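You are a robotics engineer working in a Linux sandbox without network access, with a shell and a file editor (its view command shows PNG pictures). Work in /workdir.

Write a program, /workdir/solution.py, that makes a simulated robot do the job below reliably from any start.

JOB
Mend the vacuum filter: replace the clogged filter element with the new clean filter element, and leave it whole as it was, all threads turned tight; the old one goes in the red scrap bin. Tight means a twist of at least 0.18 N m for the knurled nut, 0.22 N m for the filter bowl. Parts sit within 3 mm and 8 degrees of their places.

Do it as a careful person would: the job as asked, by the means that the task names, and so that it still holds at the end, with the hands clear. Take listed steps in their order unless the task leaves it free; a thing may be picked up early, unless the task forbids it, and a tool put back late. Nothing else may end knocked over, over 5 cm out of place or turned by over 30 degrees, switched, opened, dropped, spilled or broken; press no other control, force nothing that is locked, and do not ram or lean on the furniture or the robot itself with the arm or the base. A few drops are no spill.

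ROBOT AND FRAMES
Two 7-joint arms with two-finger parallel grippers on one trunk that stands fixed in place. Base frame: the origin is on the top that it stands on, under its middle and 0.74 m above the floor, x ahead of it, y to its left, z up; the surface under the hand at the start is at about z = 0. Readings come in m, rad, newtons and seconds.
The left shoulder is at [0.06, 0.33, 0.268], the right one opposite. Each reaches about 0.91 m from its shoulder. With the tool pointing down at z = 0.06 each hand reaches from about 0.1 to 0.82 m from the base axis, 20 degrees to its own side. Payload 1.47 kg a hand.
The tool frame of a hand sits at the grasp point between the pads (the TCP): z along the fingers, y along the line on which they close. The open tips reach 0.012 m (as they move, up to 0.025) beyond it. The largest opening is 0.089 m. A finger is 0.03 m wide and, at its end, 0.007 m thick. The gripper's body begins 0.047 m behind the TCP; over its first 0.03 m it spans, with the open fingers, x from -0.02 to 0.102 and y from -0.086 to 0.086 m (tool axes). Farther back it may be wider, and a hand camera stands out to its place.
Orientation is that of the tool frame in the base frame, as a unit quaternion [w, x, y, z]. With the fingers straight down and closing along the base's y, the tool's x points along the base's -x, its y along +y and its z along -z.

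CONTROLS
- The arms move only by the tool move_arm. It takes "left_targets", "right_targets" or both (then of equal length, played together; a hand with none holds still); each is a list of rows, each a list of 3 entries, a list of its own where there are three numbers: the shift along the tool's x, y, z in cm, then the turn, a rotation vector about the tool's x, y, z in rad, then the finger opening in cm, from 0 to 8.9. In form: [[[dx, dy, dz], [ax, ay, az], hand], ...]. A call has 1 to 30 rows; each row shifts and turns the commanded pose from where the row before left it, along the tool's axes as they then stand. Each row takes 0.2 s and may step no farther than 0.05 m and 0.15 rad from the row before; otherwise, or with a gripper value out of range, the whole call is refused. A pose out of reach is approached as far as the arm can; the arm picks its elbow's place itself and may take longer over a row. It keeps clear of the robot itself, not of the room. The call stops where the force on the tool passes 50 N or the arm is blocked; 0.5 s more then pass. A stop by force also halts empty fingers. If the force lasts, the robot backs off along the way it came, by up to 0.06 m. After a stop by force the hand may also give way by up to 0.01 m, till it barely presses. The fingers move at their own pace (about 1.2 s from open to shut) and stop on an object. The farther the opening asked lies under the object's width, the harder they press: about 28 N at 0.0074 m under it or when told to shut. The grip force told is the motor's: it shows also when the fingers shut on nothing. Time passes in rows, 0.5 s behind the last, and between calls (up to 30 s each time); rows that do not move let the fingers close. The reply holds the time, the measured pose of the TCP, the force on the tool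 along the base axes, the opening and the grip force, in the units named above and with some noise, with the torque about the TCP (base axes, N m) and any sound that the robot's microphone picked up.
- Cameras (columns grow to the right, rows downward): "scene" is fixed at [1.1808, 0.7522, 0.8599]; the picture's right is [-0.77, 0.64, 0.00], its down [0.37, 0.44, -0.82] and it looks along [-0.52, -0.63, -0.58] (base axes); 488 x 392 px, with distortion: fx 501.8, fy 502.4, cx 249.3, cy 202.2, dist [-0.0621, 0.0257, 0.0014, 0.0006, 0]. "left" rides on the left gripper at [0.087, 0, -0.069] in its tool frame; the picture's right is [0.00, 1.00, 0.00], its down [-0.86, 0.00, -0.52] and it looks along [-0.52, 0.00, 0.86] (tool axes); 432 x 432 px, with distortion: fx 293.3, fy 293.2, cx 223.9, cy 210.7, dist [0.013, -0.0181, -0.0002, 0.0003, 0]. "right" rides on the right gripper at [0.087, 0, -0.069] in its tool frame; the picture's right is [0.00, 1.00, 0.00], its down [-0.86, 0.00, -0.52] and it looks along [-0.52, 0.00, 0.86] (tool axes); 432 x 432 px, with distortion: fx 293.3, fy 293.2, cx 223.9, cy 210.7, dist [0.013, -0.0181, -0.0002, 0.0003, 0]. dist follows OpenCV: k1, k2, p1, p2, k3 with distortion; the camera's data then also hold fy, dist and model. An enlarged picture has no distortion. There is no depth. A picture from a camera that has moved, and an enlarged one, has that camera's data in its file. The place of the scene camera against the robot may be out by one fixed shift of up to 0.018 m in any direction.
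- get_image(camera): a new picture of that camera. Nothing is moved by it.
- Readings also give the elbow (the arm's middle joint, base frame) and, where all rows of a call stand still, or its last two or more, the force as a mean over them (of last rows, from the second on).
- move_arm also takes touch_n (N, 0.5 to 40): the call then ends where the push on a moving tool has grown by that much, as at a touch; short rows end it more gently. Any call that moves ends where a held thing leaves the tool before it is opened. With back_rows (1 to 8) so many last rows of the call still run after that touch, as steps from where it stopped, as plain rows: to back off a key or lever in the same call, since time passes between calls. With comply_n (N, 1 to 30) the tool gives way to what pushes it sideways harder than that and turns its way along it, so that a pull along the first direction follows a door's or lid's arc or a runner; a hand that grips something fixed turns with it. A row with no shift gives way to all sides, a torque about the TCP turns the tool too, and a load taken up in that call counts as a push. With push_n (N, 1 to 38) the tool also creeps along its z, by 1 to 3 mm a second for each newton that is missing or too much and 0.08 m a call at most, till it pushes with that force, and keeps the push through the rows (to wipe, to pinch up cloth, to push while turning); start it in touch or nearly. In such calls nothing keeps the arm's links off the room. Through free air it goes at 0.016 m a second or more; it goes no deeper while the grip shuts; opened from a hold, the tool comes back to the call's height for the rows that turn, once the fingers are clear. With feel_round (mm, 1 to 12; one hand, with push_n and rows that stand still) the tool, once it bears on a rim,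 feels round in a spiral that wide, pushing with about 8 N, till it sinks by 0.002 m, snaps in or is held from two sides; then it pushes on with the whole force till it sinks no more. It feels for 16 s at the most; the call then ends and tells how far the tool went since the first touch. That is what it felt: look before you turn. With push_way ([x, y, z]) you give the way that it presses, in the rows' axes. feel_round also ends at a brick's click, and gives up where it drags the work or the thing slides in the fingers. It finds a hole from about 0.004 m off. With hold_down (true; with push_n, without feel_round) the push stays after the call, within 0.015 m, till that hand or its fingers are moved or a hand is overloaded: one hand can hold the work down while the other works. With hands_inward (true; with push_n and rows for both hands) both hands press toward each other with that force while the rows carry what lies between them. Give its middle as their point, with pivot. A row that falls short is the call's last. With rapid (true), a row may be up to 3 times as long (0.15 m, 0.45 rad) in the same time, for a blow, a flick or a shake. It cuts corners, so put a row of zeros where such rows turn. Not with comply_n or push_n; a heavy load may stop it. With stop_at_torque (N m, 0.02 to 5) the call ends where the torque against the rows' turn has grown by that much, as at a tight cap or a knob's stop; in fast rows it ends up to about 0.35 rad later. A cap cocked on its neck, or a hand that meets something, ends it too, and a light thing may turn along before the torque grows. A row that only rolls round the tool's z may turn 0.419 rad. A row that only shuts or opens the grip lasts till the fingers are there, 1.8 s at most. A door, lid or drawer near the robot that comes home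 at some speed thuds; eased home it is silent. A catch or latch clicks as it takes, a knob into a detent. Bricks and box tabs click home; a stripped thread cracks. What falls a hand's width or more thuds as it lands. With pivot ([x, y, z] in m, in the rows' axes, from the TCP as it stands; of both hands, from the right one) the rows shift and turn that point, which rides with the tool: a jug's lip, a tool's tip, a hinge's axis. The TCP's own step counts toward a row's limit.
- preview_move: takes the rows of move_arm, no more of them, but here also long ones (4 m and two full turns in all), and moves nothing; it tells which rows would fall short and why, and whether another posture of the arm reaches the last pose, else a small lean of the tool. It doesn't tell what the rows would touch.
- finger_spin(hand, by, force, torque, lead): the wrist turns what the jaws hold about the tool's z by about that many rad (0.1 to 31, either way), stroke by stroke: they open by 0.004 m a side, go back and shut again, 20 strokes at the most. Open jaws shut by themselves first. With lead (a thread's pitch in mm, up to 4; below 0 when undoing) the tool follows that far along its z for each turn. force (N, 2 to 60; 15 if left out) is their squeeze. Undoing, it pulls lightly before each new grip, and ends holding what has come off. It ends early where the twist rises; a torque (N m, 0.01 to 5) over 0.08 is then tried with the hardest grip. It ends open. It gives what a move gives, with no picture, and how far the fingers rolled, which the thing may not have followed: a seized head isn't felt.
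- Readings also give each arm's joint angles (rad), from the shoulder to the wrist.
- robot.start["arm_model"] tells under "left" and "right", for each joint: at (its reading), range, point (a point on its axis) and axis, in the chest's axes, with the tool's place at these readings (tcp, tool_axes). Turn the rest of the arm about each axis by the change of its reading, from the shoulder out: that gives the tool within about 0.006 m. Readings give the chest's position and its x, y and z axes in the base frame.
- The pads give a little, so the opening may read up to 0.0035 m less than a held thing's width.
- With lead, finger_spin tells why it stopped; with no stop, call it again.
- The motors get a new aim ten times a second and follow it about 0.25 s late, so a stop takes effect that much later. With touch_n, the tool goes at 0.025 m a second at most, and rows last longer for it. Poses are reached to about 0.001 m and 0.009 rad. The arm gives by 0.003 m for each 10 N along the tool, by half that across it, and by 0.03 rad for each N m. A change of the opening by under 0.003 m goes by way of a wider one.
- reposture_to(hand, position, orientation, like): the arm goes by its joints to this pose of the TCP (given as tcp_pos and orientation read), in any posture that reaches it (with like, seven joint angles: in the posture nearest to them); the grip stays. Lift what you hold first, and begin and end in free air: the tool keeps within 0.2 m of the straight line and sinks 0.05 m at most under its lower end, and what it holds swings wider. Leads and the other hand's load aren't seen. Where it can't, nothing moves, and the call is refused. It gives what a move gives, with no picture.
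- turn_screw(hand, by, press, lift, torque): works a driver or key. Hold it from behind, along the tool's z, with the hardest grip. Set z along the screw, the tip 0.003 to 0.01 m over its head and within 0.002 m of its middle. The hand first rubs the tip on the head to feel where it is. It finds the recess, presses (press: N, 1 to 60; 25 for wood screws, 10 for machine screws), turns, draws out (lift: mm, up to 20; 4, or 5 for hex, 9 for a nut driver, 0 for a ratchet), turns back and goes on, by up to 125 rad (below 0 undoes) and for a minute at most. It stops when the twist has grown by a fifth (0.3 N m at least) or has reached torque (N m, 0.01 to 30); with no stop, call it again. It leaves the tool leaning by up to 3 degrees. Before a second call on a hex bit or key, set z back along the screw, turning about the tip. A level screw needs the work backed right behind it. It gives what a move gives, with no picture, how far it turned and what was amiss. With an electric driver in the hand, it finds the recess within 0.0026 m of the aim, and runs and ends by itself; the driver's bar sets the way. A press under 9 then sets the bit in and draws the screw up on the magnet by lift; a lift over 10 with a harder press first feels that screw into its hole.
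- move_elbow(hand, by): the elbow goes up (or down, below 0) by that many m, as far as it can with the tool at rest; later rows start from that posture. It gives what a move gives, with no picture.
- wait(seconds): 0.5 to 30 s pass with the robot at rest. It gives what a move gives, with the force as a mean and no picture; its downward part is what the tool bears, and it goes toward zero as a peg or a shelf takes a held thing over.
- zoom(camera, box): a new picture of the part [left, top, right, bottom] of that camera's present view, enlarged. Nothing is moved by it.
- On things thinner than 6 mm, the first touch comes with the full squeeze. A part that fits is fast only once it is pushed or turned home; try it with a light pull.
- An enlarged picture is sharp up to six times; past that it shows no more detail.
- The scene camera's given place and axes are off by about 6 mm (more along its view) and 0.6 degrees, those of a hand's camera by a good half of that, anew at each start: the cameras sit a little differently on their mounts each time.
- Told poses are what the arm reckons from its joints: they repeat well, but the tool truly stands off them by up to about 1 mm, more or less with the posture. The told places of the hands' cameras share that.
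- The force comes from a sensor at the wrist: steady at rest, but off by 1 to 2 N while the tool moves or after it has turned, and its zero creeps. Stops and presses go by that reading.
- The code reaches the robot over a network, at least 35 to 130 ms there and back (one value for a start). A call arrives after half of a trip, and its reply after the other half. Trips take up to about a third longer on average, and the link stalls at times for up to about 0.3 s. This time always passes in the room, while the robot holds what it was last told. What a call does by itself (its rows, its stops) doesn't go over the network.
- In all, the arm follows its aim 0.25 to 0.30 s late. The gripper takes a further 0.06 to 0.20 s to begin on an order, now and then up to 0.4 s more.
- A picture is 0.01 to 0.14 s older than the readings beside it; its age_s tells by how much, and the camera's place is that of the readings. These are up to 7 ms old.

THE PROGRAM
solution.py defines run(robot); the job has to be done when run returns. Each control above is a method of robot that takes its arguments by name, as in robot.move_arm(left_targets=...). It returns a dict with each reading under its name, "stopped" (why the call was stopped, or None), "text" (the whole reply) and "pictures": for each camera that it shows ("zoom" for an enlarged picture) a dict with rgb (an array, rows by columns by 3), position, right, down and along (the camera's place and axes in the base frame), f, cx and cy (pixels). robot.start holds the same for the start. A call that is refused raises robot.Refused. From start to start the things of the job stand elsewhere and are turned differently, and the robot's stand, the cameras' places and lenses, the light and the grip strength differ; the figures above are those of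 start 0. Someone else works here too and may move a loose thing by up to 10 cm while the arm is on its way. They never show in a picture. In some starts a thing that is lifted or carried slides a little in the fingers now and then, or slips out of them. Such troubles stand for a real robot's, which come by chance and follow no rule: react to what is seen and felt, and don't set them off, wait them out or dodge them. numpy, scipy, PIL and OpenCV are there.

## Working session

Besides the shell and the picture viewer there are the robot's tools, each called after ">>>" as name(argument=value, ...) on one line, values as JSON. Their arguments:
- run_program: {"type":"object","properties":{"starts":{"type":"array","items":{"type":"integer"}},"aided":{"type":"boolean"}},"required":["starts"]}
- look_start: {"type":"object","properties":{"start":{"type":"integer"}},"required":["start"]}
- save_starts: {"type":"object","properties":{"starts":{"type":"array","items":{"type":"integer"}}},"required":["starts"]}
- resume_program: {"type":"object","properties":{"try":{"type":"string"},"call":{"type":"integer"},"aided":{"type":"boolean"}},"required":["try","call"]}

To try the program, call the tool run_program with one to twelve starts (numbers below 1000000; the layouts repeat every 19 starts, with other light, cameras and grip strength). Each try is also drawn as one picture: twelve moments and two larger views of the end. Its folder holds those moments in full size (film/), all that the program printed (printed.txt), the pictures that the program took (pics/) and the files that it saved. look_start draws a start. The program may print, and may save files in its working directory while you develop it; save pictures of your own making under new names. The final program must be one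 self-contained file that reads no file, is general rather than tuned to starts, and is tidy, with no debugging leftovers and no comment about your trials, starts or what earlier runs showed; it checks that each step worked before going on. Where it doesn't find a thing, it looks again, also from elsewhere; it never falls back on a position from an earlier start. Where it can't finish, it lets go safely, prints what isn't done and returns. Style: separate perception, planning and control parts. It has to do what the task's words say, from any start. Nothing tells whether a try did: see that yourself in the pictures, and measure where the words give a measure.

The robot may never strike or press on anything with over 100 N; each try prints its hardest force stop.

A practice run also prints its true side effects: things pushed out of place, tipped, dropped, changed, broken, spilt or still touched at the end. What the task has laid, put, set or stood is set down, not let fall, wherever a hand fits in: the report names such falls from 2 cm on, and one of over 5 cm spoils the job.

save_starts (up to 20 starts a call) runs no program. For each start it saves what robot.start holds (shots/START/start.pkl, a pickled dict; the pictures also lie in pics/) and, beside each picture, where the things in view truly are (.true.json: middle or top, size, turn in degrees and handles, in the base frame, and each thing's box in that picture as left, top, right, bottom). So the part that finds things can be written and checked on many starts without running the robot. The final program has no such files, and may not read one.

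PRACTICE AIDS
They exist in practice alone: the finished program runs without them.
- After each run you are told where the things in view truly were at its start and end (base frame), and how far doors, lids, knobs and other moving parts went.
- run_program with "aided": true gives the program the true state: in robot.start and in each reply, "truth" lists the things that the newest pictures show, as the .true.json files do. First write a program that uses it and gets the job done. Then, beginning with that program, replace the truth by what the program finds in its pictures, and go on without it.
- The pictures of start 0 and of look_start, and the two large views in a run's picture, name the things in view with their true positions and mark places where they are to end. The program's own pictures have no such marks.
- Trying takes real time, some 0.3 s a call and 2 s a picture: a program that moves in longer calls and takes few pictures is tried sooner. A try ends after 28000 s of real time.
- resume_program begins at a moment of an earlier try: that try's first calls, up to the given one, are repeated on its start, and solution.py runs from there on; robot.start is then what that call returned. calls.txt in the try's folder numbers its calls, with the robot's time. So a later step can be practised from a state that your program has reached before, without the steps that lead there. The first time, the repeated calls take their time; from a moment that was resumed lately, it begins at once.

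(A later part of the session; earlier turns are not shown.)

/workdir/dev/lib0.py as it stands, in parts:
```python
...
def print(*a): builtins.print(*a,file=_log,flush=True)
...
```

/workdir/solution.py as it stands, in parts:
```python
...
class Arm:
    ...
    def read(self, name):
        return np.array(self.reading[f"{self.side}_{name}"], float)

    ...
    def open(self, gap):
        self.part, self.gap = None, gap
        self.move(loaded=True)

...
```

```bash
cd /workdir && cat src/20_planning.py
```

```text
# ======================================================================== planning

SWINGS = np.linspace(-2.4, 2.4, 17)     # yaws of the tool, from the way that the arm points
TILTS = (-0.6, -0.45, -0.25, 0.0, 0.25, 0.5, 0.7, 0.97)     # a quarter turn that keeps the hand off the table


def bearing(side, point):
    """The way that the arm points when it works at the point."""
    x, y, _ = point - SHOULDERS[side]
    return float(np.arctan2(y, x))


def spare_reach(side, places, tool_z=-UP):
    """How far each place of the TCP is from being too far off, or too near, for the arm."""
    flange = places - 0.247 * tool_z - SHOULDERS[side]
    along = flange @ tool_z
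    across = np.linalg.norm(flange - along[..., None] * tool_z, axis=-1)
    return np.minimum(0.644 - np.hypot(along, across - 0.076), apart(flange, np.zeros(3)) - 0.17)


def within_reach(side, pose):
    """Whether the arm should reach the pose, and the place over it from which it comes down."""
    return spare_reach(side, np.array([pose.pos, pose.pos + 0.1 * UP]), pose.axes[:, 2]).min() > 0


def forearm_balls(side, place, axes):
    """Balls, in the frame of a tool that stands so, that fill the wrist and the forearm with the elbow up."""
    inward = -heading(bearing(side, place)) @ axes
    wrist = np.r_[0.076 * unit(inward[:2]), -0.25]
    line = SHOULDERS[side] - place - axes @ wrist
    bend = np.sqrt(max(0.324 ** 2 - line @ line / 4, 0))
    elbow = 0.55 * line + (bend - 0.07) * unit(np.cross(np.cross(line, UP), line))
    return np.array([(*wrist + share * elbow @ axes, 0.055) for share in (0, 0.25, 0.5, 0.75)])


def strain(side, pose):
    """0 if the wrist is well bent down in that pose, 1 or more if it is so straight that the forearm may roll over."""
    wrist, *_, elbow = forearm_balls(side, pose.pos, pose.axes)[:, :3] @ pose.axes.T + pose.pos
    bend = np.cross(unit(wrist - elbow), pose.axes[:, 2]) @ heading(bearing(side, wrist) + np.pi / 2)
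    return max(0.4 - bend, 0) / 0.3


def way_round(side, start, goal):
    """Poses from one to the other: straight, or in an arc where that would pass near the arm's own foot."""
    shoulder = SHOULDERS[side]
    if apart(np.linspace(start.pos, goal.pos, 9), shoulder).min() > 0.25:
        return [start, goal]
    ends = [(bearing(side, pose.pos), apart(pose.pos, shoulder), pose.pos[2], pose.yaw, pose.tilt) for pose in (start, goal)]
    arc = np.linspace(*ends, int(abs(ends[0][0] - ends[1][0]) / 0.4) + 2)[1:-1]
    return [start, *(Pose(at(shoulder + out * heading(way), z), yaw, tilt) for way, out, z, yaw, tilt in arc), goal]


def swing_of(side, pose):
    return pose.yaw - bearing(side, pose.pos)


def turns_much(side, start, goal):
    return abs(swing_of(side, start) - swing_of(side, goal)) > 0.8


def way_across(side, start, goal, share):
    """Poses from one to the other. A large turn of the wrist is made on the spot, after that share of the way."""
    if not turns_much(side, start, goal):
        return way_round(side, start, goal)
    place = start.pos + share * (goal.pos - start.pos)
    before, after = (Pose(place, bearing(side, place) + swing_of(side, pose)) for pose in (start, goal))
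    return way_round(side, start, before) + way_round(side, after, goal)


def lowest(pose, balls):
    """Height of the balls' lowest point over the TCP."""
    return (balls[:, :3] @ pose.axes[2] - balls[:, 3]).min()


def passing_gap(part):
    """A finger gap that passes round the part."""
    return 2 * part.radius + 0.019


def upright_tilt(grip):
    """The tilt of the tool at which a part, lying so in the tool frame, is upright."""
    tilt = float(np.arctan2(grip.axis[0], -grip.axis[2]))
    return tilt if abs(tilt) > 0.025 else 0.0


def resting_tilt(grip):
    """A tilt at which the part can be put on the table, and by how many quarter turns it is then from upright."""
    tilts = wrapped(upright_tilt(grip) + np.pi / 2 * np.array([0, 1, -1, 2]))
    allowed = np.clip(tilts, TILTS[0] - 0.05, TILTS[-1] + 0.08)
    best = np.argmax(abs(tilts - allowed) < 0.15)
    return round(float(allowed[best]), 6), (0, 1, 1, 2)[best]


def grip_on(part, lie, place, axes):
    """How the part lies in the frame of a tool that stands so, once the fingers have centred it."""
    grip = Lie(((lie.foot - place) @ axes) * [1, 0, 1], unit((lie.axis @ axes) * [1, 0, 1]))
    if part.reversible and abs(upright_tilt(grip) - np.mean(TILTS)) > np.pi / 2:
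        return Lie(grip.point(part.height), -grip.axis)
    return grip


def regrips(part, grip, tilt):
    """How often the part has to be put down and taken anew before it is well held, upright at that tilt."""
    slid = grip.point(part.hold) - PAD * UP
    if abs(upright_tilt(grip) - tilt) < 0.1 and abs(slid[0]) < 0.01 and abs(slid[2]) < 0.003 + 0.15 * part.height:
        return 0
    return 1 + resting_tilt(grip)[1]


def rested(part, lie):
    """How a part comes to rest on the table when it is let go so, just over it."""
    axis = np.sign(lie.axis[2]) * UP if abs(lie.axis[2]) > 0.7 else unit(at(lie.axis, 0))
    lie = lie_about(part, lie.middle(part), axis)
    return lie.moved(-lie.bottom(part) * UP)


def loaded_balls(part, grip, gap):
    """Balls that fill the hand, opened so far, and the part in it."""
    skin = grip.skin(part)
    return np.vstack([hand_balls(gap), np.c_[skin, np.zeros(len(skin))]])


class Bench:
    """What is known of the table and the things on it, and the choice of poses and ways among them."""

    def __init__(self, views, stud, scrap_bin=None):
        self.views, self.stud, self.bin = views, stud, None
        self.fitted = [OLD, CAP, NUT, BOWL]
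        self.loose, self.lost = {}, {}
        self.cells = grid((0.35, 0.0), 0.8, 0.005)
        self.bare = bare_table(views, self.cells)
        self.mark(apart(self.cells, stud) < 0.08)
        scrap_bin = scrap_bin or find_bin(views)
        if scrap_bin:
            self.put_bin(scrap_bin, views)
        self.leaflet = find_leaflet(self.cells, self.bare, stud)
        self.inland = 0.005 * ndimage.distance_transform_edt(table_top(self.bare))

    # ---- what is where

    def mark(self, known):
        """Note cells as known. What is neither that nor bare table counts as clutter: leaflet, wall, table's edge."""
        self.bare |= known | ndimage.binary_closing(self.bare | known, np.ones((4, 4)))
        self.clutter = 0.005 * (ndimage.distance_transform_edt(self.bare) - ndimage.distance_transform_edt(~self.bare))
        self.bulky = 0.005 * ndimage.distance_transform_edt(self.clutter > -0.04) - 0.04

    def put_bin(self, scrap_bin, views):
        self.bin = scrap_bin
        from_bin, red = self.from_bin(self.cells), np.any([view.shows("red", self.cells) for view in views], 0)
        self.mark((from_bin < 0.02) | (from_bin < 0.1) & red)

    def lose(self, part, near):
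        self.fitted = [other for other in self.fitted if other is not part]
        self.loose.pop(part, None)
        self.lost[part] = near

    def note(self, part, lie):
        self.lost.pop(part, None)
        if apart(lie.foot, self.stud) < 0.0025 and lie.axis[2] > 0.99 and lie.foot[2] < part.seat + 1.4 * part.travel + 0.001:
            self.fitted.append(part)
        else:
            self.loose[part] = lie
            self.mark(apart(self.cells, lie.middle(part)) < part.radius + 0.015)

    def lookup(self, chart, points):
        index = ((points[..., :2] - self.cells[0, 0, :2]) / 0.005).reshape(-1, 2).T
        return ndimage.map_coordinates(chart, index, order=1, mode="nearest").reshape(points.shape[:-1])

    def from_bin(self, points, box=BIN_OUTSIDE):
        return outside_box((points - self.bin[0]) @ about_z(self.bin[1]), box)

    def is_scrapped(self):
        return OLD in self.loose and self.from_bin(self.loose[OLD].middle(OLD), BIN_INSIDE) < 0 \
            and self.loose[OLD].bottom(OLD) < 0.02

    def filter_top(self):
        askew = [lie.skin(part)[:, 2].max() for part, lie in self.loose.items() if apart(lie.foot, self.stud) < 0.03]
        return max([STUD_TOP, *askew, *(STUD_TOP + 0.8 * part.height for part in self.lost),
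                    *(part.seat + part.height for part in self.fitted)])

    def posts(self, but=None):
        """Upright cylinders (middle, radius, height) round the robot's feet, the filter and the loose parts."""
        posts = [*ROBOT_POSTS, (self.stud, 0.073, 0.014), (self.stud, 0.055, 0.05),
                 (self.stud, 0.04 if self.lost else 0.005, self.filter_top())]
        posts += [(self.stud, part.radius, part.seat + part.height) for part in self.fitted]
        for part, lie in self.loose.items():
            if part is not but:
                skin = lie.skin(part)
                posts.append((lie.middle(part), apart(skin, lie.middle(part)).max(), skin[:, 2].max()))
        return posts

    def is_open(self, points):
        """Whether a part can lie at each point: on the table, and not within the robot or something bulky."""
        gaps = [apart(points, middle) - radius for middle, radius, _ in ROBOT_POSTS]
        return np.min([*gaps, self.lookup(self.inland, points), self.lookup(self.bulky, points)], 0) > 0.005

    def is_free(self, part, lie):
        """Whether the part can lie so, without being inside anything that is known."""
        middle = lie.middle(part)
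        others = [other.middle(its) for its, other in self.loose.items()]
        others += [at(self.stud, its.seat + its.height / 2) for its in self.fitted if its.reversible and part.reversible]
        return self.is_open(middle) and all(np.linalg.norm(middle - other) > 0.012 for other in others)

    def floor(self, part, point):
        """Height of what the part would lie on at that point."""
        if apart(point, self.stud) < 0.001:
            return part.seat + part.travel
        return BIN_FLOOR if self.from_bin(point) < 0 else 0.0

    def suspects(self, views, part, tried=()):
        """Places, other than the tried ones, at which a lost part may have its middle, the likeliest first."""
        near, middle = self.lost[part], np.mean([view.eye for view in views[-3:]], 0)
        points = grid(middle, 0.48, 0.004)[..., None, :] + np.array([0.01, 0.03, 0.05])[:, None] * UP
        score = find_loose(views, part, points)
        by_filter = apart(points, self.stud) < 0.09
        score[by_filter] -= 0.8 * np.maximum(find_loose(self.views, part, points[by_filter]), 0)
        places = peaks(points, score * self.is_open(points) * (1 - apart(points, near)), 0.05, 12)
        if BOWL not in self.fitted:
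            first = np.searchsorted([0.04, 0.15], apart(near, self.stud))
            rises = np.arange(0.01, STUD_TOP - part.seat + 0.005, 0.033)[:2]
            places[first:first] = [at(self.stud, part.seat + part.height / 2 + rise) for rise in rises]
        return [place for place in places if all(np.linalg.norm(place - old) > 0.012 for old in tried)][:4]

    # ---- room to move

    def clearance(self, side, points, but=None):
        """Distance of points on that arm from everything but the table top and the named part."""
        z, clutter = points[..., 2], self.lookup(self.clutter, points)
        sides = [(apart(points, middle) - radius, z - top) for middle, radius, top in self.posts(but)]
        sides.append((apart(points, SHOULDERS[OTHER[side]]) - 0.12, abs(z - 0.27) - 0.17))
        if self.bin:
            sides.append((np.maximum(self.from_bin(points), -self.from_bin(points, BIN_INSIDE)), z - BIN_RIM))
        if self.leaflet:
            local = (points - self.leaflet[0]) @ about_z(self.leaflet[1])
            before = np.sin(LEAFLET_LEAN) * z - np.cos(LEAFLET_LEAN) * (local[..., 1] - LEAFLET[1]) - 0.005
            sides.append((outside_box(local, LEAFLET) - 0.005, np.maximum(before, z - LEAFLET_TOP)))
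        gaps = [np.where((a > 0) & (b > 0), np.hypot(a, b), np.maximum(a, b)) for a, b in sides]
        slope = np.max([clutter, 0.37 * (z - 0.03) + 0.93 * clutter, z - 0.27], 0)
        return np.min([*gaps, slope, self.lookup(self.inland, points)], 0)

    def room(self, side, pose, balls, but=None, enough=0.025):
        """The least clearance of the balls and the forearm in a pose, which may have many places."""
        balls = np.vstack([balls, forearm_balls(side, pose.pos.reshape(-1, 3).mean(0), pose.axes)])
        gaps = self.clearance(side, pose.pos[..., None, :] + balls[:, :3] @ pose.axes.T, but) - balls[:, 3]
        return np.minimum(gaps.min(-1), enough) + 0.05 * (np.minimum(gaps, 0.05).mean(-1) - 0.05)

    def route(self, side, start, goal, balls, loaded):
        """Poses that lead to the goal with room to spare. A load is kept low, so that it cannot fall far."""
        ends = start.pos[2], goal.pos[2]
        heights = np.unique([*ends, *np.arange(min(ends), 0.41, 0.012)])
        ways = [way_across(side, start.at(0), goal.at(0), share) for share in (0.5, 1, 0)]
        return best_of(self.profile(side, way, heights, ends, balls, 25 * loaded)
                       for way in ways[:3 if turns_much(side, start, goal) else 1])[1]

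    def profile(self, side, way, heights, ends, balls, dread):
        """Merit and poses of the best level and upright legs along a way, where each metre of height costs the dread."""
        poses = [way[0], *(pose for here, there in zip(way, way[1:]) for pose in here.steps_to(there, 0.02))]
        cost, choices = np.where(heights == ends[0], 0.0, np.inf), []
        for pose in poses:
            column = pose.moved(heights[:, None] * UP)
            room = np.min([self.room(side, column, balls, enough=0.015), heights + lowest(pose, balls),
                           spare_reach(side, column.pos, pose.axes[:, 2])], 0)
            toll = 1 + dread * heights + ((0.015 - room) / 0.003) ** 2
            climb = np.r_[0, np.cumsum((toll[1:] + toll[:-1]) * np.diff(heights) / 0.04)]
            total = (cost + toll / 2)[:, None] + abs(climb[:, None] - climb) + (heights[:, None] != heights) + toll / 2
            cost = total.min(0)
            choices.append(total.argmin(0))
        level, legs = np.searchsorted(heights, ends[1]), []
        merit = -cost[level]
        for pose, choice in zip(poses[::-1], choices[::-1]):
            legs += [pose.at(heights[level]), pose.at(heights[choice[level]])]
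            level = choice[level]
        return merit, legs[::-1]

    def handiest_side(self, open_room):
        """The arm that best reaches filter and bin; of two that do about as well, the one toward the open room."""
        things = np.array([self.stud, self.stud, self.bin[0] if self.bin else self.stud])
        things[:, 1] += np.copysign(0.06, open_room[1])
        return min(SHOULDERS, key=lambda side: ((apart(things, SHOULDERS[side]) - 0.43) ** 4).sum())

    def lookout(self, side, point):
        """The place nearest over the point at which the hand can turn round, clear of walls and of the robot."""
        cells, out = self.cells, apart(self.cells, SHOULDERS[side])
        room = np.min([out - 0.28, 0.6 - out, apart(cells, SHOULDERS[OTHER[side]]) - 0.26,
                       apart(cells, np.zeros(3)) - 0.16, cells[..., 0] - 0.12, self.inland - 0.14], 0)
        merit = 10 * np.minimum(room, 0) - apart(cells, point)
        return at(cells[np.unravel_index(merit.argmax(), merit.shape)], 0.31)

    # ---- poses, each with its merit and best first

    def grip_poses(self, side, part, lie, tilt=0.0, swing=0.0):
        """Poses for taking a part that lies so and is wanted upright at that tilt."""
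        way, lying = bearing(side, lie.foot), np.hypot(*lie.axis[:2])
        along = wrapped(np.arctan2(lie.axis[1], lie.axis[0]) - way + np.array([0, np.pi]))
        place = lie.point(part.height / 2 + (part.hold - part.height / 2) * lie.axis[2])
        balls, options = np.vstack([hand_balls(passing_gap(part)), hand_balls(2 * part.radius)]), []
        for turn, lean, aside in product(along[abs(along) < 2.8] if lying > 0.15 else SWINGS, {tilt, *TILTS}, (0, 0.007, -0.007)):
            pad = PAD * UP + lying ** 2 * np.array([np.copysign(0.005, lean - 0.2), 0, 0.006])
            pose = pose_with(pad, place + aside * heading(way + turn), way + turn, lean)
            pose = pose.at(max(pose.pos[2], max(lie.bottom(part), 0) + finger_depth(lean) + 0.0005))
            if within_reach(side, pose):
                work = 0.02 * regrips(part, grip_on(part, lie, pose.pos, pose.axes), tilt)
                work += 0.01 * abs(lean - tilt) + 1.3 * abs(aside) + 0.0005 * abs(turn - swing) + 0.03 * strain(side, pose)
                room = self.room(side, pose, balls, part)
                sight = self.clearance(side, np.linspace(lie.middle(part), pose.pos + pose.axes @ CAMERA, 16), part).min()
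                options.append((room + 3 * min(room - 0.003, 0) + 0.6 * min(sight - 0.008, 0) - work, pose))
        return best_first(options)

    def ease(self, part, lie):
        """Merit of the best grip that either arm would have on the part; on its side in the open, that is about 0."""
        return max((merit for side in SHOULDERS for merit, _ in self.grip_poses(side, part, lie)), default=-1)

    def way_out(self, side, part, gain, by_ends):
        """The shift that best frees a part which has rolled against something, or None if none gains that much ease."""
        lie = self.loose[part]
        wanted = self.ease(part, lie) + gain
        if wanted > 0:
            return None
        across = unit(np.cross(lie.axis, UP))
        ways = [about_z(angle) @ across for angle in np.arange(0, 6, np.pi / 4 if by_ends else np.pi)]
        shifts = np.arange(0, 0.1, 0.012)[:, None, None] * ways
        passage = np.minimum(self.clearance(side, shifts[..., None, :] + lie.skin(part), part), 0).mean(-1)
        free = np.minimum.accumulate(passage) > passage[0] - 0.0002
        options = [(self.ease(part, lie.moved(shift)) - 0.1 * np.linalg.norm(shift), shift) for shift in shifts[2::2][free[2::2]]]
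        return best_of([(wanted, None), *options])[1]

    def drag_poses(self, side, part, by_ends):
        """Poses with the fingers at the ends of a lying part, or else astride its back; and their gap."""
        lie = self.loose[part]
        gap, tip = (part.height + 0.014, -0.007) if by_ends else (1.4 * part.radius, 0.7 * part.radius)
        way = bearing(side, lie.foot)
        turns = wrapped(np.arctan2(lie.axis[1], lie.axis[0]) - way + np.pi / 2 * (by_ends + np.array([0, 2])))
        options = []
        for turn, tilt, aside in product(turns, (0.0, 0.3, -0.3, 0.6, -0.6), np.linspace(-0.012, 0.012, 5)):
            place = lie.middle(part) + tip * UP + aside * heading(way + turn)
            pose = pose_with(np.array([-0.015 * np.sign(tilt), 0, TIP]), place, way + turn, tilt)
            if within_reach(side, pose):
                room = self.room(side, pose, hand_balls(gap), part, 0.006)
                options.append((room + 2 * min(room, 0) + 0.01 * (by_ends - abs(tilt)) - 0.4 * abs(aside), pose))
        return best_first(options), gap

    def free_spots(self, part, sides):
        """Places near the filter where the part is clear of everything and in easy reach of those arms."""
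        spots = grid(self.stud, 0.4, 0.01)
        gaps = [self.lookup(self.clutter, spots) - 0.04, self.from_bin(spots) - 0.015]
        gaps += [apart(spots, middle) - radius - 0.4 * min(top, 0.25) for middle, radius, top in self.posts(part)]
        gaps += [apart(spots, SHOULDERS[OTHER[side]]) - 0.19 for side in sides]
        room = np.minimum(np.min(gaps, 0) - part.radius - 0.3 * part.height, 0.042)
        reach = np.minimum(np.min([spare_reach(side, spots + 0.15 * UP) for side in sides], 0), 0.11)
        merit = room + 0.4 * reach + 2 * np.minimum(reach - 0.01, 0) - 0.2 * apart(spots, self.stud)
        merit[(room < 0) | (reach < 0)] = -1
        return [(merit[apart(spots, spot) == 0][0], spot) for spot in peaks(spots, merit, -1, 40)]

    def resting_poses(self, side, taker, part, grip, swing):
        """Poses that put a held part on the table, as nearly upright as can be, for the taker to take it again."""
        tilt, quarters = resting_tilt(grip)
        balls, options = loaded_balls(part, grip, passing_gap(part)), []
        for (merit, spot), turn in product(self.free_spots(part, {side, taker}), SWINGS):
            middle = at(spot, part.radius if quarters == 1 else part.height / 2)
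            poses = [pose_with(grip.middle(part), middle, bearing(side, spot) + turn, tilt)]
            if quarters == 1:
                x, y, _ = poses[0].axes @ grip.axis
                poses.append(pose_with(PAD * UP, middle, np.arctan2(y, x), TILTS[0]))
                merit -= 0.02 * abs(wrapped(poses[1].yaw - bearing(taker, spot)))
            reach = min(spare_reach(side, pose.pos + 0.1 * UP, pose.axes[:, 2]) for pose in poses)
            if reach > 0:
                merit += 3 * min(self.room(side, pose, balls, part) for pose in poses) + 0.5 * min(reach, 0.08)
                options.append((merit - 0.005 * abs(turn - swing) - 0.045 * strain(side, poses[0]), poses[0]))
        return best_first(options)

    def stud_poses(self, side, tool_point, z, balls, tilt, swing):
        """Poses that bring a point of the tool to that height on the filter's axis."""
        poses = [pose_with(tool_point, at(self.stud, z), bearing(side, self.stud) + turn, tilt) for turn in SWINGS]
        return best_first((self.room(side, pose, balls[balls[:, 2] < -0.05]) - 0.002 * abs(turn - swing), pose)
                          for turn, pose in zip(SWINGS, poses))

    def bin_poses(self, side, grip, tilts):
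        """Poses that stand the gripped old element in the bin, or hold it just over its floor."""
        local = np.array(list(product(np.linspace(-0.015, 0.015, 5), np.linspace(-0.025, 0.045, 8), (0, 0.007, 0.014))))
        places = local @ about_z(self.bin[1]).T + self.bin[0]
        balls, options = loaded_balls(OLD, grip, 2 * OLD.radius + 0.008), []
        for turn, tilt in product(np.linspace(-2.6, 2.6, 27), tilts):
            pose = pose_with(grip.middle(OLD), np.zeros(3), bearing(side, self.bin[0]) + turn, tilt)
            pose = replace(pose, pos=places + at(pose.pos, BIN_FLOOR - (grip.skin(OLD) @ pose.axes[2]).min()))
            reach = np.minimum(*(spare_reach(side, pose.pos + z * UP, pose.axes[:, 2]) for z in (0, 0.09)))
            if reach.max() > 0:
                merit = (self.room(side, pose, balls, OLD, 0.015) - 0.5 * local[:, 2] + 0.2 * np.minimum(reach, 0.02)
                         - 0.005 * abs(tilt) - 0.02 * abs(tilt - upright_tilt(grip)) - 0.0003 * abs(turn) - (reach < 0))
                options.append((merit.max(), replace(pose, pos=pose.pos[merit.argmax()])))
        return best_first(options)

    def scrap_poses(self, side):
        """Poses in the bin for all the tilts with which the old element might be taken."""
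        ups = {tilt: Pose(np.zeros(3), 0.0, tilt).axes[2] for tilt in TILTS[:-1]}
        return best_first(option for tilt, up in ups.items()
                          for option in self.bin_poses(side, Lie(PAD * UP - OLD.hold * up, up), [tilt]))
```

```bash
cd /workdir && awk 'length>130 {print FILENAME": "FNR": "$0}' src/*.py; sed -n 55,63p solution.py
```

```text
src/12_fine.py: 157:     shifts = np.array(list(product((-0.001, 0, 0.001), (-0.001, 0, 0.001), part.seat - height + np.arange(-0.001, 0.016, 0.0007))))


def best_of(options):
    return best_first(options)[0]

# ======================================================================== shapes

@dataclass(frozen=True)
class Part:
```

```bash
cd /workdir && python3 - <<'E'
p='src/12_fine.py'; s=open(p).read()
old="    shifts = np.array(list(product((-0.001, 0, 0.001), (-0.001, 0, 0.001), part.seat - height + np.arange(-0.001, 0.016, 0.0007))))\n"
new="    rises = part.seat - height + np.arange(-0.001, 0.016, 0.0007)\n    shifts = np.array(list(product((-0.001, 0, 0.001), (-0.001, 0, 0.001), rises)))\n"
assert old in s; open(p,'w').write(s.replace(old,new))
E
dev/build.sh; grep -n -B3 "^# =====" solution.py | cat -A | cut -c1-100
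```

```text
1877 solution.py
57-def best_of(options):$
58-    return best_first(options)[0]$
59-$
60:# ======================================================================== shapes$
--$
223-    return pose.moved(-pose.axes @ tool_point)$
224-$
225-$
226:# ======================================================================== perception$
--$
638-    return match * (part.pale[0] <= np.mean([edges.paleness(lie) for edges in pictures]) <= part
639-$
640-$
641:# ======================================================================== planning$
--$
1035-        return best_first(option for tilt, up in ups.items()$
1036-                          for option in self.bin_poses(side, Lie(PAD * UP - OLD.hold * up, up),
1037-$
1038:# ======================================================================== control$
```

```bash
cd /workdir && sed -i '1i\\' src/05_shapes.py src/30_control.py && dev/build.sh && grep -n -B3 "^# =====" solution.py | cut -c1-100 && cp solution.py dev/final_v10.py && md5sum solution.py
```

```text
1879 solution.py
58-    return best_first(options)[0]
59-
60-
61:# ======================================================================== shapes
--
224-    return pose.moved(-pose.axes @ tool_point)
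225-
226-
227:# ======================================================================== perception
--
639-    return match * (part.pale[0] <= np.mean([edges.paleness(lie) for edges in pictures]) <= part
640-
641-
642:# ======================================================================== planning
--
1037-                          for option in self.bin_poses(side, Lie(PAD * UP - OLD.hold * up, up),
1038-
1039-
1040:# ======================================================================== control
ba03ebae385e8bf4f73c8a78860035ad  solution.py
```

>>> run_program(starts=[361,362,363,364,365,366,367,368,369,370,371,372])

```text
start 361: the program ran to its end; ended at 617 s after 390 calls; force stops 0; side effects: none; picture: runs/064_start361/film.png
truly, at the start (base frame, m): clean filter element middle [0.459, -0.031, 0.028], turned 105.0 degrees; baffle cap middle [0.58, -0.04, 0.1], turned 180.0 degrees; knurled nut middle [0.58, -0.04, 0.114], turned 180.0 degrees; filter bowl middle [0.58, -0.04, 0.088], turned 180.0 degrees; clogged filter element middle [0.58, -0.04, 0.07], turned -180.0 degrees; leaflet middle [0.621, -0.278, 0.133], turned -173.0 degrees
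truly, at the end (base frame, m): clean filter element middle [0.58, -0.04, 0.07], turned -67.0 degrees; baffle cap middle [0.58, -0.04, 0.1], turned 77.0 degrees; knurled nut middle [0.58, -0.04, 0.114], turned -20.0 degrees; filter bowl middle [0.58, -0.04, 0.088], turned -49.0 degrees; clogged filter element middle [0.7, 0.07, 0.031], turned 68.0 degrees; red scrap bin middle [0.709, 0.088, 0.038], turned 162.0 degrees; leaflet middle [0.621, -0.278, 0.133], turned -173.0 degrees
The element is changed, nut and bowl are tight, and the old element is in the bin.

start 362: the program ran to its end; ended at 534 s after 333 calls; force stops 0; side effects: none; picture: runs/064_start362/film.png
truly, at the start (base frame, m): clean filter element middle [0.527, 0.042, 0.028], turned -81.0 degrees; baffle cap middle [0.58, -0.04, 0.1], turned 180.0 degrees; knurled nut middle [0.58, -0.04, 0.114], turned 180.0 degrees; filter bowl middle [0.58, -0.04, 0.088], turned 180.0 degrees; clogged filter element middle [0.58, -0.04, 0.07], turned -180.0 degrees; leaflet middle [0.691, -0.272, 0.133], turned -162.0 degrees
truly, at the end (base frame, m): clean filter element middle [0.58, -0.04, 0.07], turned -85.0 degrees; baffle cap middle [0.58, -0.04, 0.1], turned -179.0 degrees; knurled nut middle [0.58, -0.04, 0.114], turned 8.0 degrees; filter bowl middle [0.58, -0.04, 0.088], turned -50.0 degrees; clogged filter element middle [0.737, -0.022, 0.031], turned 85.0 degrees; red scrap bin middle [0.722, -0.002, 0.038], turned -163.0 degrees; leaflet middle [0.691, -0.272, 0.133], turned -162.0 degrees
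The element is changed, nut and bowl are tight, and the old element is in the bin.

start 363: the program ran to its end; ended at 589 s after 361 calls; force stops 0; side effects: none; picture: runs/064_start363/film.png
truly, at the start (base frame, m): clean filter element middle [0.191, -0.025, 0.028], turned 159.0 degrees; baffle cap middle [0.29, 0.18, 0.1], turned -90.0 degrees; knurled nut middle [0.29, 0.18, 0.114], turned -90.0 degrees; filter bowl middle [0.29, 0.18, 0.088], turned -90.0 degrees; clogged filter element middle [0.29, 0.18, 0.07], turned -90.0 degrees; red scrap bin top [0.301, 0.442, 0.003], turned -91.0 degrees; red scrap bin middle [0.288, 0.443, 0.038], turned -91.0 degrees; leaflet middle [0.561, 0.057, 0.133], turned -95.0 degrees
truly, at the end (base frame, m): clean filter element middle [0.29, 0.18, 0.07], turned -165.0 degrees; baffle cap middle [0.29, 0.18, 0.1], turned -176.0 degrees; knurled nut middle [0.29, 0.18, 0.114], turned 123.0 degrees; filter bowl middle [0.29, 0.18, 0.088], turned 49.0 degrees; clogged filter element middle [0.309, 0.446, 0.031], turned -24.0 degrees; leaflet middle [0.561, 0.057, 0.133], turned -95.0 degrees; red scrap bin middle [0.288, 0.443, 0.038], turned -91.0 degrees
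The element is changed, nut and bowl are tight, and the old element is in the bin.

start 364: the program ran to its end; ended at 632 s after 394 calls; force stops 0; side effects: none; picture: runs/064_start364/film.png
truly, at the start (base frame, m): clean filter element middle [0.163, -0.254, 0.028], turned -131.0 degrees; baffle cap middle [0.29, -0.07, 0.1], turned -90.0 degrees; knurled nut middle [0.29, -0.07, 0.114], turned -90.0 degrees; filter bowl middle [0.29, -0.07, 0.088], turned -90.0 degrees; clogged filter element middle [0.29, -0.07, 0.07], turned -90.0 degrees; red scrap bin top [0.238, 0.216, 0.003], turned -117.0 degrees; leaflet middle [0.546, 0.027, 0.133], turned -109.0 degrees; red scrap bin middle [0.227, 0.222, 0.038], turned -117.0 degrees
truly, at the end (base frame, m): clean filter element middle [0.29, -0.07, 0.07], turned -118.0 degrees; baffle cap middle [0.29, -0.07, 0.1], turned -95.0 degrees; knurled nut middle [0.29, -0.07, 0.114], turned 179.0 degrees; filter bowl middle [0.29, -0.07, 0.088], turned 40.0 degrees; clogged filter element middle [0.243, 0.209, 0.031], turned 156.0 degrees; red scrap bin top [0.238, 0.216, 0.003], turned -117.0 degrees; leaflet middle [0.546, 0.027, 0.133], turned -109.0 degrees; red scrap bin middle [0.227, 0.222, 0.038], turned -117.0 degrees
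The element is changed, nut and bowl are tight, and the old element is in the bin.

start 365: the program ran to its end; ended at 556 s after 326 calls; force stops 0; side effects: none; picture: runs/064_start365/film.png
truly, at the start (base frame, m): clean filter element middle [0.244, -0.21, 0.028], turned -163.0 degrees; baffle cap middle [0.29, 0.03, 0.1], turned -90.0 degrees; knurled nut middle [0.29, 0.03, 0.114], turned -90.0 degrees; filter bowl middle [0.29, 0.03, 0.088], turned -90.0 degrees; clogged filter element middle [0.29, 0.03, 0.07], turned -90.0 degrees; leaflet middle [0.522, 0.07, 0.133], turned -100.0 degrees; red scrap bin middle [0.192, 0.195, 0.038], turned -99.0 degrees
truly, at the end (base frame, m): clean filter element middle [0.29, 0.03, 0.07], turned -139.0 degrees; baffle cap middle [0.29, 0.03, 0.1], turned -90.0 degrees; knurled nut middle [0.29, 0.03, 0.114], turned 98.0 degrees; filter bowl middle [0.29, 0.03, 0.088], turned 58.0 degrees; clogged filter element middle [0.208, 0.19, 0.031], turned -129.0 degrees; red scrap bin top [0.205, 0.193, 0.003], turned -99.0 degrees; leaflet middle [0.522, 0.07, 0.133], turned -100.0 degrees; red scrap bin middle [0.192, 0.195, 0.038], turned -99.0 degrees
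The element is changed, nut and bowl are tight, and the old element is in the bin.

start 366: the program ran to its end; ended at 518 s after 316 calls; force stops 0; side effects: none; picture: runs/064_start366/film.png
truly, at the start (base frame, m): clean filter element middle [0.519, -0.107, 0.028], turned 29.0 degrees; baffle cap middle [0.39, -0.07, 0.1], turned -90.0 degrees; knurled nut middle [0.39, -0.07, 0.114], turned -90.0 degrees; filter bowl middle [0.39, -0.07, 0.088], turned -90.0 degrees; clogged filter element middle [0.39, -0.07, 0.07], turned -90.0 degrees; red scrap bin top [0.239, 0.077, 0.003], turned -62.0 degrees; red scrap bin middle [0.227, 0.071, 0.038], turned -62.0 degrees; leaflet middle [0.679, 0.005, 0.133], turned -83.0 degrees
truly, at the end (base frame, m): clean filter element middle [0.39, -0.07, 0.07], turned 41.0 degrees; baffle cap middle [0.39, -0.07, 0.1], turned -89.0 degrees; knurled nut middle [0.39, -0.07, 0.114], turned 123.0 degrees; filter bowl middle [0.39, -0.07, 0.088], turned 57.0 degrees; clogged filter element middle [0.241, 0.078, 0.031], turned 47.0 degrees; red scrap bin top [0.239, 0.077, 0.003], turned -62.0 degrees; red scrap bin middle [0.227, 0.071, 0.038], turned -62.0 degrees; leaflet middle [0.679, 0.005, 0.133], turned -83.0 degrees
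The element is changed, nut and bowl are tight, and the old element is in the bin.

start 367: the program ran to its end; ended at 606 s after 371 calls; force stops 0; side effects: none; picture: runs/064_start367/film.png
truly, at the start (base frame, m): clean filter element middle [0.441, 0.005, 0.028], turned 81.0 degrees; baffle cap middle [0.58, -0.04, 0.1], turned 180.0 degrees; knurled nut middle [0.58, -0.04, 0.114], turned 180.0 degrees; filter bowl middle [0.58, -0.04, 0.088], turned 180.0 degrees; clogged filter element middle [0.58, -0.04, 0.07], turned -180.0 degrees; red scrap bin top [0.809, -0.001, 0.003], turned -149.0 degrees; leaflet middle [0.703, -0.243, 0.133], turned 171.0 degrees
truly, at the end (base frame, m): clean filter element middle [0.58, -0.04, 0.07], turned 85.0 degrees; baffle cap middle [0.58, -0.04, 0.1], turned -179.0 degrees; knurled nut middle [0.58, -0.04, 0.114], turned -11.0 degrees; filter bowl middle [0.58, -0.04, 0.088], turned -45.0 degrees; clogged filter element middle [0.689, 0.03, 0.031], turned 139.0 degrees; red scrap bin top [0.668, 0.053, 0.003], turned -90.0 degrees; red scrap bin middle [0.655, 0.053, 0.038], turned -90.0 degrees; leaflet middle [0.703, -0.243, 0.133], turned 171.0 degrees
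The element is changed, nut and bowl are tight, and the old element is in the bin.

start 368: the program ran to its end; ended at 690 s after 376 calls; force stops 0; side effects: none; picture: runs/064_start368/film.png
truly, at the start (base frame, m): clean filter element middle [0.031, -0.082, 0.028], turned 27.0 degrees; baffle cap middle [0.14, 0.08, 0.1], turned -90.0 degrees; knurled nut middle [0.14, 0.08, 0.114], turned -90.0 degrees; filter bowl middle [0.14, 0.08, 0.088], turned -90.0 degrees; clogged filter element middle [0.14, 0.08, 0.07], turned -90.0 degrees; leaflet middle [0.39, 0.2, 0.133], turned -96.0 degrees
truly, at the end (base frame, m): clean filter element middle [0.14, 0.08, 0.07], turned 13.0 degrees; baffle cap middle [0.141, 0.08, 0.1], turned -90.0 degrees; knurled nut middle [0.14, 0.08, 0.114], turned 130.0 degrees; filter bowl middle [0.14, 0.08, 0.088], turned 58.0 degrees; clogged filter element middle [0.03, 0.206, 0.031], turned -143.0 degrees; red scrap bin top [0.021, 0.201, 0.003], turned -82.0 degrees; red scrap bin middle [0.008, 0.199, 0.038], turned -82.0 degrees; leaflet middle [0.39, 0.2, 0.133], turned -96.0 degrees
The element is changed, nut and bowl are tight, and the old element is in the bin.

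start 369: the program ran to its end; ended at 558 s after 344 calls; force stops 0; side effects: none; picture: runs/064_start369/film.png
truly, at the start (base frame, m): clean filter element middle [0.192, -0.132, 0.028], turned -73.0 degrees; baffle cap middle [0.24, -0.02, 0.1], turned -90.0 degrees; knurled nut middle [0.24, -0.02, 0.114], turned -90.0 degrees; filter bowl middle [0.24, -0.02, 0.088], turned -90.0 degrees; clogged filter element middle [0.24, -0.02, 0.07], turned -90.0 degrees; red scrap bin top [0.236, 0.164, 0.003], turned -112.0 degrees; red scrap bin middle [0.224, 0.169, 0.038], turned -112.0 degrees; leaflet middle [0.471, -0.116, 0.133], turned -88.0 degrees
truly, at the end (base frame, m): clean filter element middle [0.24, -0.02, 0.07], turned -62.0 degrees; baffle cap middle [0.24, -0.02, 0.1], turned -66.0 degrees; knurled nut middle [0.24, -0.02, 0.114], turned 44.0 degrees; filter bowl middle [0.24, -0.02, 0.088], turned 52.0 degrees; clogged filter element middle [0.24, 0.159, 0.031], turned -159.0 degrees; red scrap bin top [0.236, 0.164, 0.003], turned -112.0 degrees; leaflet middle [0.471, -0.116, 0.133], turned -88.0 degrees; red scrap bin middle [0.224, 0.169, 0.038], turned -112.0 degrees
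The element is changed, nut and bowl are tight, and the old element is in the bin.

start 370: the program ran to its end; ended at 580 s after 352 calls; force stops 0; side effects: none; picture: runs/064_start370/film.png
truly, at the start (base frame, m): clean filter element middle [0.12, -0.118, 0.028], turned 5.0 degrees; baffle cap middle [0.226, -0.042, 0.1], turned -135.0 degrees; knurled nut middle [0.226, -0.042, 0.114], turned -135.0 degrees; filter bowl middle [0.226, -0.042, 0.088], turned -135.0 degrees; clogged filter element middle [0.226, -0.042, 0.07], turned -135.0 degrees; red scrap bin top [0.353, 0.044, 0.003], turned -174.0 degrees; leaflet middle [0.393, -0.265, 0.133], turned -143.0 degrees; red scrap bin middle [0.351, 0.057, 0.038], turned -174.0 degrees
truly, at the end (base frame, m): clean filter element middle [0.226, -0.043, 0.07], turned 20.0 degrees; baffle cap middle [0.226, -0.043, 0.1], turned 136.0 degrees; knurled nut middle [0.226, -0.042, 0.114], turned 73.0 degrees; filter bowl middle [0.226, -0.042, 0.088], turned 11.0 degrees; clogged filter element middle [0.354, 0.039, 0.031], turned -152.0 degrees; red scrap bin top [0.353, 0.044, 0.003], turned -174.0 degrees; red scrap bin middle [0.351, 0.057, 0.038], turned -174.0 degrees; leaflet middle [0.393, -0.265, 0.133], turned -143.0 degrees
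The element is changed, nut and bowl are tight, and the old element is in the bin.

start 371: the program ran to its end; ended at 517 s after 318 calls; force stops 0; side effects: none; picture: runs/064_start371/film.png
truly, at the start (base frame, m): clean filter element middle [0.24, -0.178, 0.028], turned 14.0 degrees; baffle cap middle [0.29, -0.07, 0.1], turned -90.0 degrees; knurled nut middle [0.29, -0.07, 0.114], turned -90.0 degrees; filter bowl middle [0.29, -0.07, 0.088], turned -90.0 degrees; clogged filter element middle [0.29, -0.07, 0.07], turned -90.0 degrees; red scrap bin top [0.228, 0.152, 0.003], turned -90.0 degrees; leaflet middle [0.52, -0.075, 0.133], turned -108.0 degrees; red scrap bin middle [0.215, 0.152, 0.038], turned -90.0 degrees
truly, at the end (base frame, m): clean filter element middle [0.29, -0.07, 0.07], turned 24.0 degrees; baffle cap middle [0.29, -0.07, 0.1], turned -133.0 degrees; knurled nut middle [0.29, -0.07, 0.114], turned 113.0 degrees; filter bowl middle [0.29, -0.07, 0.088], turned 62.0 degrees; clogged filter element middle [0.235, 0.148, 0.031], turned 178.0 degrees; red scrap bin top [0.228, 0.152, 0.003], turned -90.0 degrees; leaflet middle [0.52, -0.075, 0.133], turned -108.0 degrees; red scrap bin middle [0.215, 0.152, 0.038], turned -90.0 degrees
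The element is changed, nut and bowl are tight, and the old element is in the bin.

start 372: the program ran to its end; ended at 826 s after 474 calls; force stops 0; side effects: none; picture: runs/064_start372/film.png
truly, at the start (base frame, m): clean filter element middle [0.1, -0.097, 0.028], turned -174.0 degrees; baffle cap middle [0.297, 0.028, 0.1], turned -135.0 degrees; knurled nut middle [0.297, 0.028, 0.114], turned -135.0 degrees; filter bowl middle [0.297, 0.028, 0.088], turned -135.0 degrees; clogged filter element middle [0.297, 0.028, 0.07], turned -135.0 degrees; red scrap bin top [0.432, 0.267, 0.003], turned -164.0 degrees; leaflet middle [0.445, -0.168, 0.133], turned -115.0 degrees; red scrap bin middle [0.428, 0.28, 0.038], turned -164.0 degrees
truly, at the end (base frame, m): clean filter element middle [0.297, 0.028, 0.07], turned -141.0 degrees; baffle cap middle [0.297, 0.028, 0.1], turned 116.0 degrees; knurled nut middle [0.297, 0.028, 0.114], turned 54.0 degrees; filter bowl middle [0.297, 0.028, 0.088], turned 3.0 degrees; clogged filter element middle [0.429, 0.259, 0.031], turned -178.0 degrees; red scrap bin top [0.432, 0.267, 0.003], turned -164.0 degrees; leaflet middle [0.445, -0.169, 0.133], turned -115.0 degrees; red scrap bin middle [0.428, 0.28, 0.038], turned -164.0 degrees
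The element is changed, nut and bowl are tight, and the old element is in the bin.
```

View /workdir/runs/064_start367/film.png

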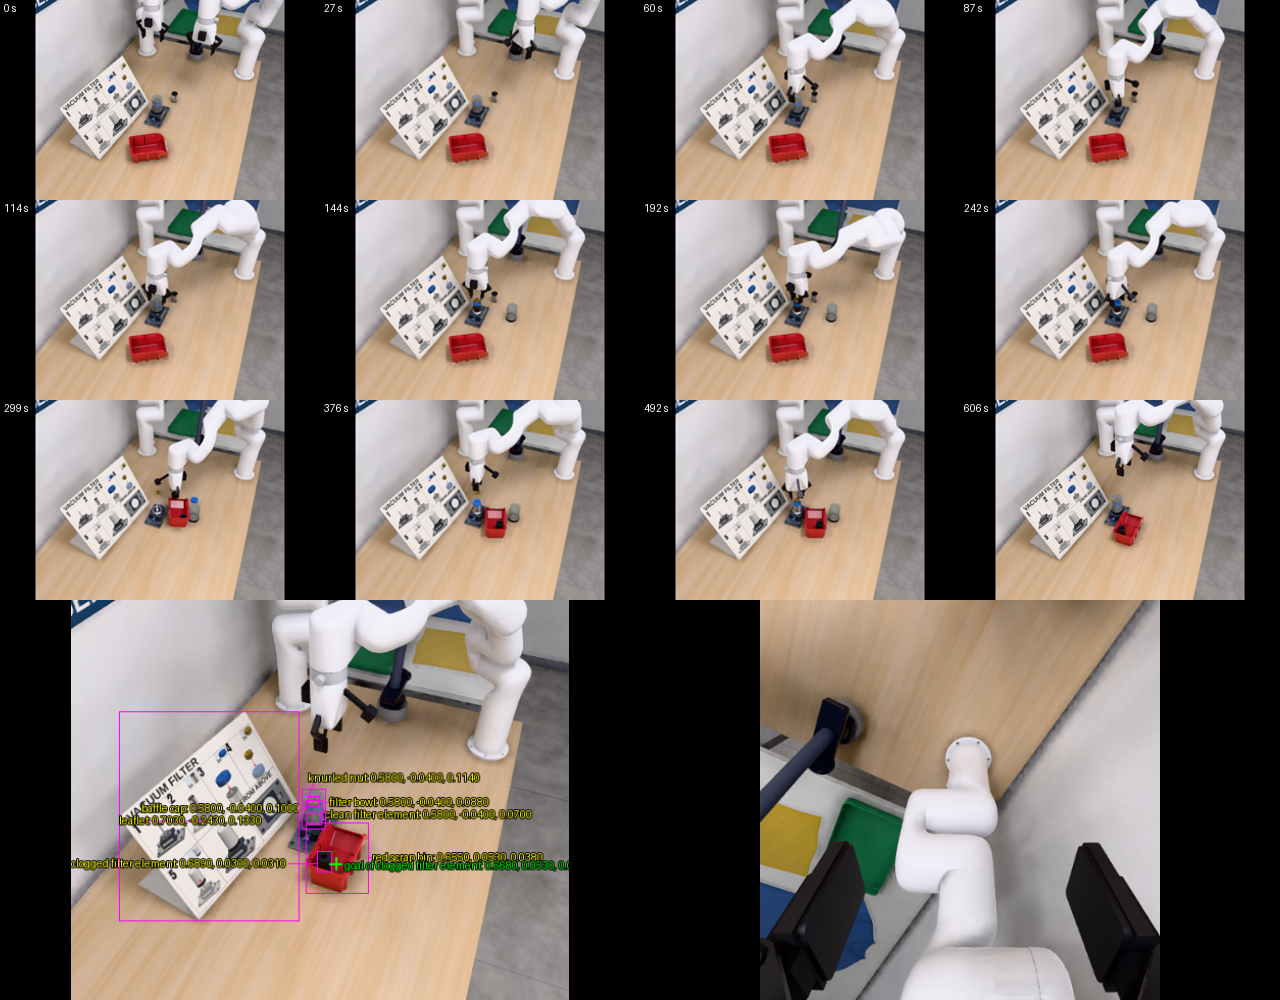

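```bash
cd /workdir/runs/064_start367 && ls . film && ls pics | head -20 && ls pics | wc -l && head -30 calls.txt | cut -c1-200
```

```text
.:
calls.txt
film
film.png
pics
printed.txt
solution.py

film:
00_0s.png
01_27s.png
02_60s.png
03_87s.png
04_114s.png
05_144s.png
06_192s.png
07_242s.png
08_299s.png
09_376s.png
10_492s.png
11_606s.png
000_left.json
000_left.png
000_right.json
000_right.png
000_scene.json
000_scene.png
001_left.json
001_left.png
003_left.json
003_left.png
006_left.json
006_left.png
008_left.json
008_left.png
009_right.json
009_right.png
011_right.json
011_right.png
015_right.json
015_right.png
160
1 0.1 s get_image
2 1.4 s reposture_to
3 1.4 s get_image
4 7.0 s reposture_to
5 7.0 s get_image
6 10.2 s reposture_to
7 10.3 s get_image
8 10.6 s get_image
9 11.9 s reposture_to
10 12.0 s get_image
11 17.5 s reposture_to
12 17.6 s get_image
13 20.8 s reposture_to
14 20.9 s get_image
15 26.7 s move_arm
16 28.8 s move_arm
17 32.0 s reposture_to
18 33.8 s move_arm
19 33.9 s get_image
20 37.1 s reposture_to
21 37.2 s get_image
22 40.4 s reposture_to
23 40.5 s get_image
24 41.0 s zoom
25 44.5 s reposture_to
26 44.5 s zoom
27 48.0 s reposture_to
28 48.1 s zoom
29 52.5 s move_arm
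30 52.6 s zoom
```

```bash
cd /workdir/runs/064_start367 && awk '$2>250 && $2<345' calls.txt | tr '\n' ';' ; echo; ls pics/*.png | tr '\n' ' ' | sed 's/pics\///g'; cat ../../dev/mont.py ../../dev/pics.py | head -50
```

```text
144 251.4 s move_arm;145 251.5 s zoom;146 254.2 s move_arm;147 255.4 s move_arm;148 256.8 s move_arm;149 257.6 s preview_move;150 258.0 s preview_move;151 261.4 s move_arm;152 261.5 s zoom;153 264.4 s move_arm;154 265.9 s move_arm;155 267.1 s move_arm;156 268.5 s move_arm;157 269.1 s preview_move;158 271.2 s move_arm;159 273.8 s reposture_to;160 277.6 s move_arm;161 277.7 s get_image;162 277.8 s zoom;163 284.0 s move_arm;164 285.3 s move_arm;165 286.4 s move_arm;166 286.5 s get_image;167 288.1 s preview_move;168 290.0 s preview_move;169 295.1 s move_arm;170 295.1 s zoom;171 296.2 s move_arm;172 299.4 s move_arm;173 299.5 s zoom;174 300.9 s move_arm;175 302.5 s preview_move;176 304.3 s preview_move;177 305.3 s move_arm;178 305.4 s zoom;179 306.4 s move_arm;180 309.6 s move_arm;181 309.7 s zoom;182 310.9 s move_arm;183 312.7 s preview_move;184 314.2 s preview_move;185 315.2 s move_arm;186 315.3 s zoom;187 316.3 s move_arm;188 319.7 s move_arm;189 319.8 s zoom;190 320.7 s move_arm;191 322.2 s move_arm;192 323.4 s move_arm;193 324.2 s move_arm;194 324.3 s preview_move;195 327.9 s move_arm;196 328.0 s zoom;197 329.2 s move_arm;198 334.7 s move_arm;199 335.9 s move_arm;200 336.9 s move_arm;201 337.0 s zoom;202 338.3 s preview_move;203 339.8 s preview_move;204 343.1 s move_arm;205 343.2 s zoom;206 344.3 s move_arm;
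000_left.png 000_right.png 000_scene.png 001_left.png 003_left.png 006_left.png 008_left.png 009_right.png 011_right.png 015_right.png 017_right.png 024_left.png 027_left.png 029_left.png 030_zoom.png 033_zoom.png 035_zoom.png 038_zoom.png 040_zoom.png 043_zoom.png 045_zoom.png 048_zoom.png 050_zoom.png 054_zoom.png 057_zoom.png 065_zoom.png 073_zoom.png 082_zoom.png 093_zoom.png 102_zoom.png 105_zoom.png 113_zoom.png 121_zoom.png 128_zoom.png 135_zoom.png 143_zoom.png 151_zoom.png 161_zoom.png 167_zoom.png 175_zoom.png 183_zoom.png 193_left.png 194_zoom.png 199_left.png 203_zoom.png 207_zoom.png 212_zoom.png 215_zoom.png 221_zoom.png 224_zoom.png 231_zoom.png 237_zoom.png 241_zoom.png 244_zoom.png 251_zoom.png 256_zoom.png 263_zoom.png 266_zoom.png 273_zoom.png 281_zoom.png 286_zoom.png 292_zoom.png 298_zoom.png 304_zoom.png 309_zoom.png 314_zoom.png 343_zoom.png 346_zoom.png 352_zoom.png 356_zoom.png 363_zoom.png 365_zoom.png 367_zoom.png 373_zoom.png 376_zoom.png 383_zoom.png 389_zoom.png 395_zoom.png 400_zoom.png 405_zoom.png import pickle,numpy as np,cv2
def mont(ims,nc):
    h=max(i.shape[0] for i in ims); w=max(i.shape[1] for i in ims)
    nr=(len(ims)+nc-1)//nc
    M=np.zeros((nr*h,nc*w,3),np.uint8)
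    for k,i in enumerate(ims):
        M[(k//nc)*h:(k//nc)*h+i.shape[0],(k%nc)*w:(k%nc)*w+i.shape[1]]=i
    return M
def save(n,im): cv2.imwrite(n,im[...,::-1])
if __name__=='__main__':
    for g in range(5):
        ims=[]
        for s in range(g*4,min(19,g*4+4)):
            p=pickle.load(open(f'shots/{s}/start.pkl','rb'))
            for c in ('scene','right','left'):
                im=p['pictures'][c]['rgb'].copy()
                cv2.putText(im,f'{s} {c}',(5,20),0,0.6,(0,255,0),2)
                ims.append(im)
        save(f'dev/m{g}.png',mont(ims,3))
import sys,glob; sys.path.insert(0,'/workdir/dev')
from mont import *
run=glob.glob(f'/workdir/runs/{int(sys.argv[1]):03d}_*')[0] if sys.argv[1].isdigit() else '/workdir/runs/'+sys.argv[1]
pat=sys.argv[2] if len(sys.argv)>2 else '*'
fs=[f for p in pat.split(',') for f in sorted(glob.glob(f'{run}/pics/{p}.png')) if '/000_' not in f or p.startswith('000')]
nc=int(sys.argv[3]) if len(sys.argv)>3 else 3
sc=float(sys.argv[4]) if len(sys.argv)>4 else 1
ims=[]
for f in fs:
    im=cv2.imread(f)[...,::-1].copy(); im=cv2.resize(im,None,fx=sc,fy=sc,interpolation=cv2.INTER_AREA); cv2.putText(im,f.split('/')[-1][:-4],(3,14),0,0.5,(0,255,0),1); ims.append(im)
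save('/workdir/dev/m.png',mont(ims,nc)); print(len(fs))
```

```bash
cd /workdir && python3 dev/pics.py 064_start367 '193_*,194_*,199_*,203_*,207_*,212_*' 3 0.9 && python3 - <<'E'
import cv2,numpy as np
ims=[cv2.imread(f'/workdir/runs/064_start367/film/{n}.png') for n in ('07_242s','08_299s','09_376s','10_492s','11_606s')]
print(ims[0].shape)
ims=[cv2.resize(i[100:330,150:380],None,fx=2,fy=2,interpolation=cv2.INTER_CUBIC) for i in ims]
ims.append(ims[0]*0)
cv2.imwrite('/workdir/dev/m0.png',np.vstack([np.hstack(ims[:3]),np.hstack(ims[3:])]))
E
```

```text
6
(400, 640, 3)
```

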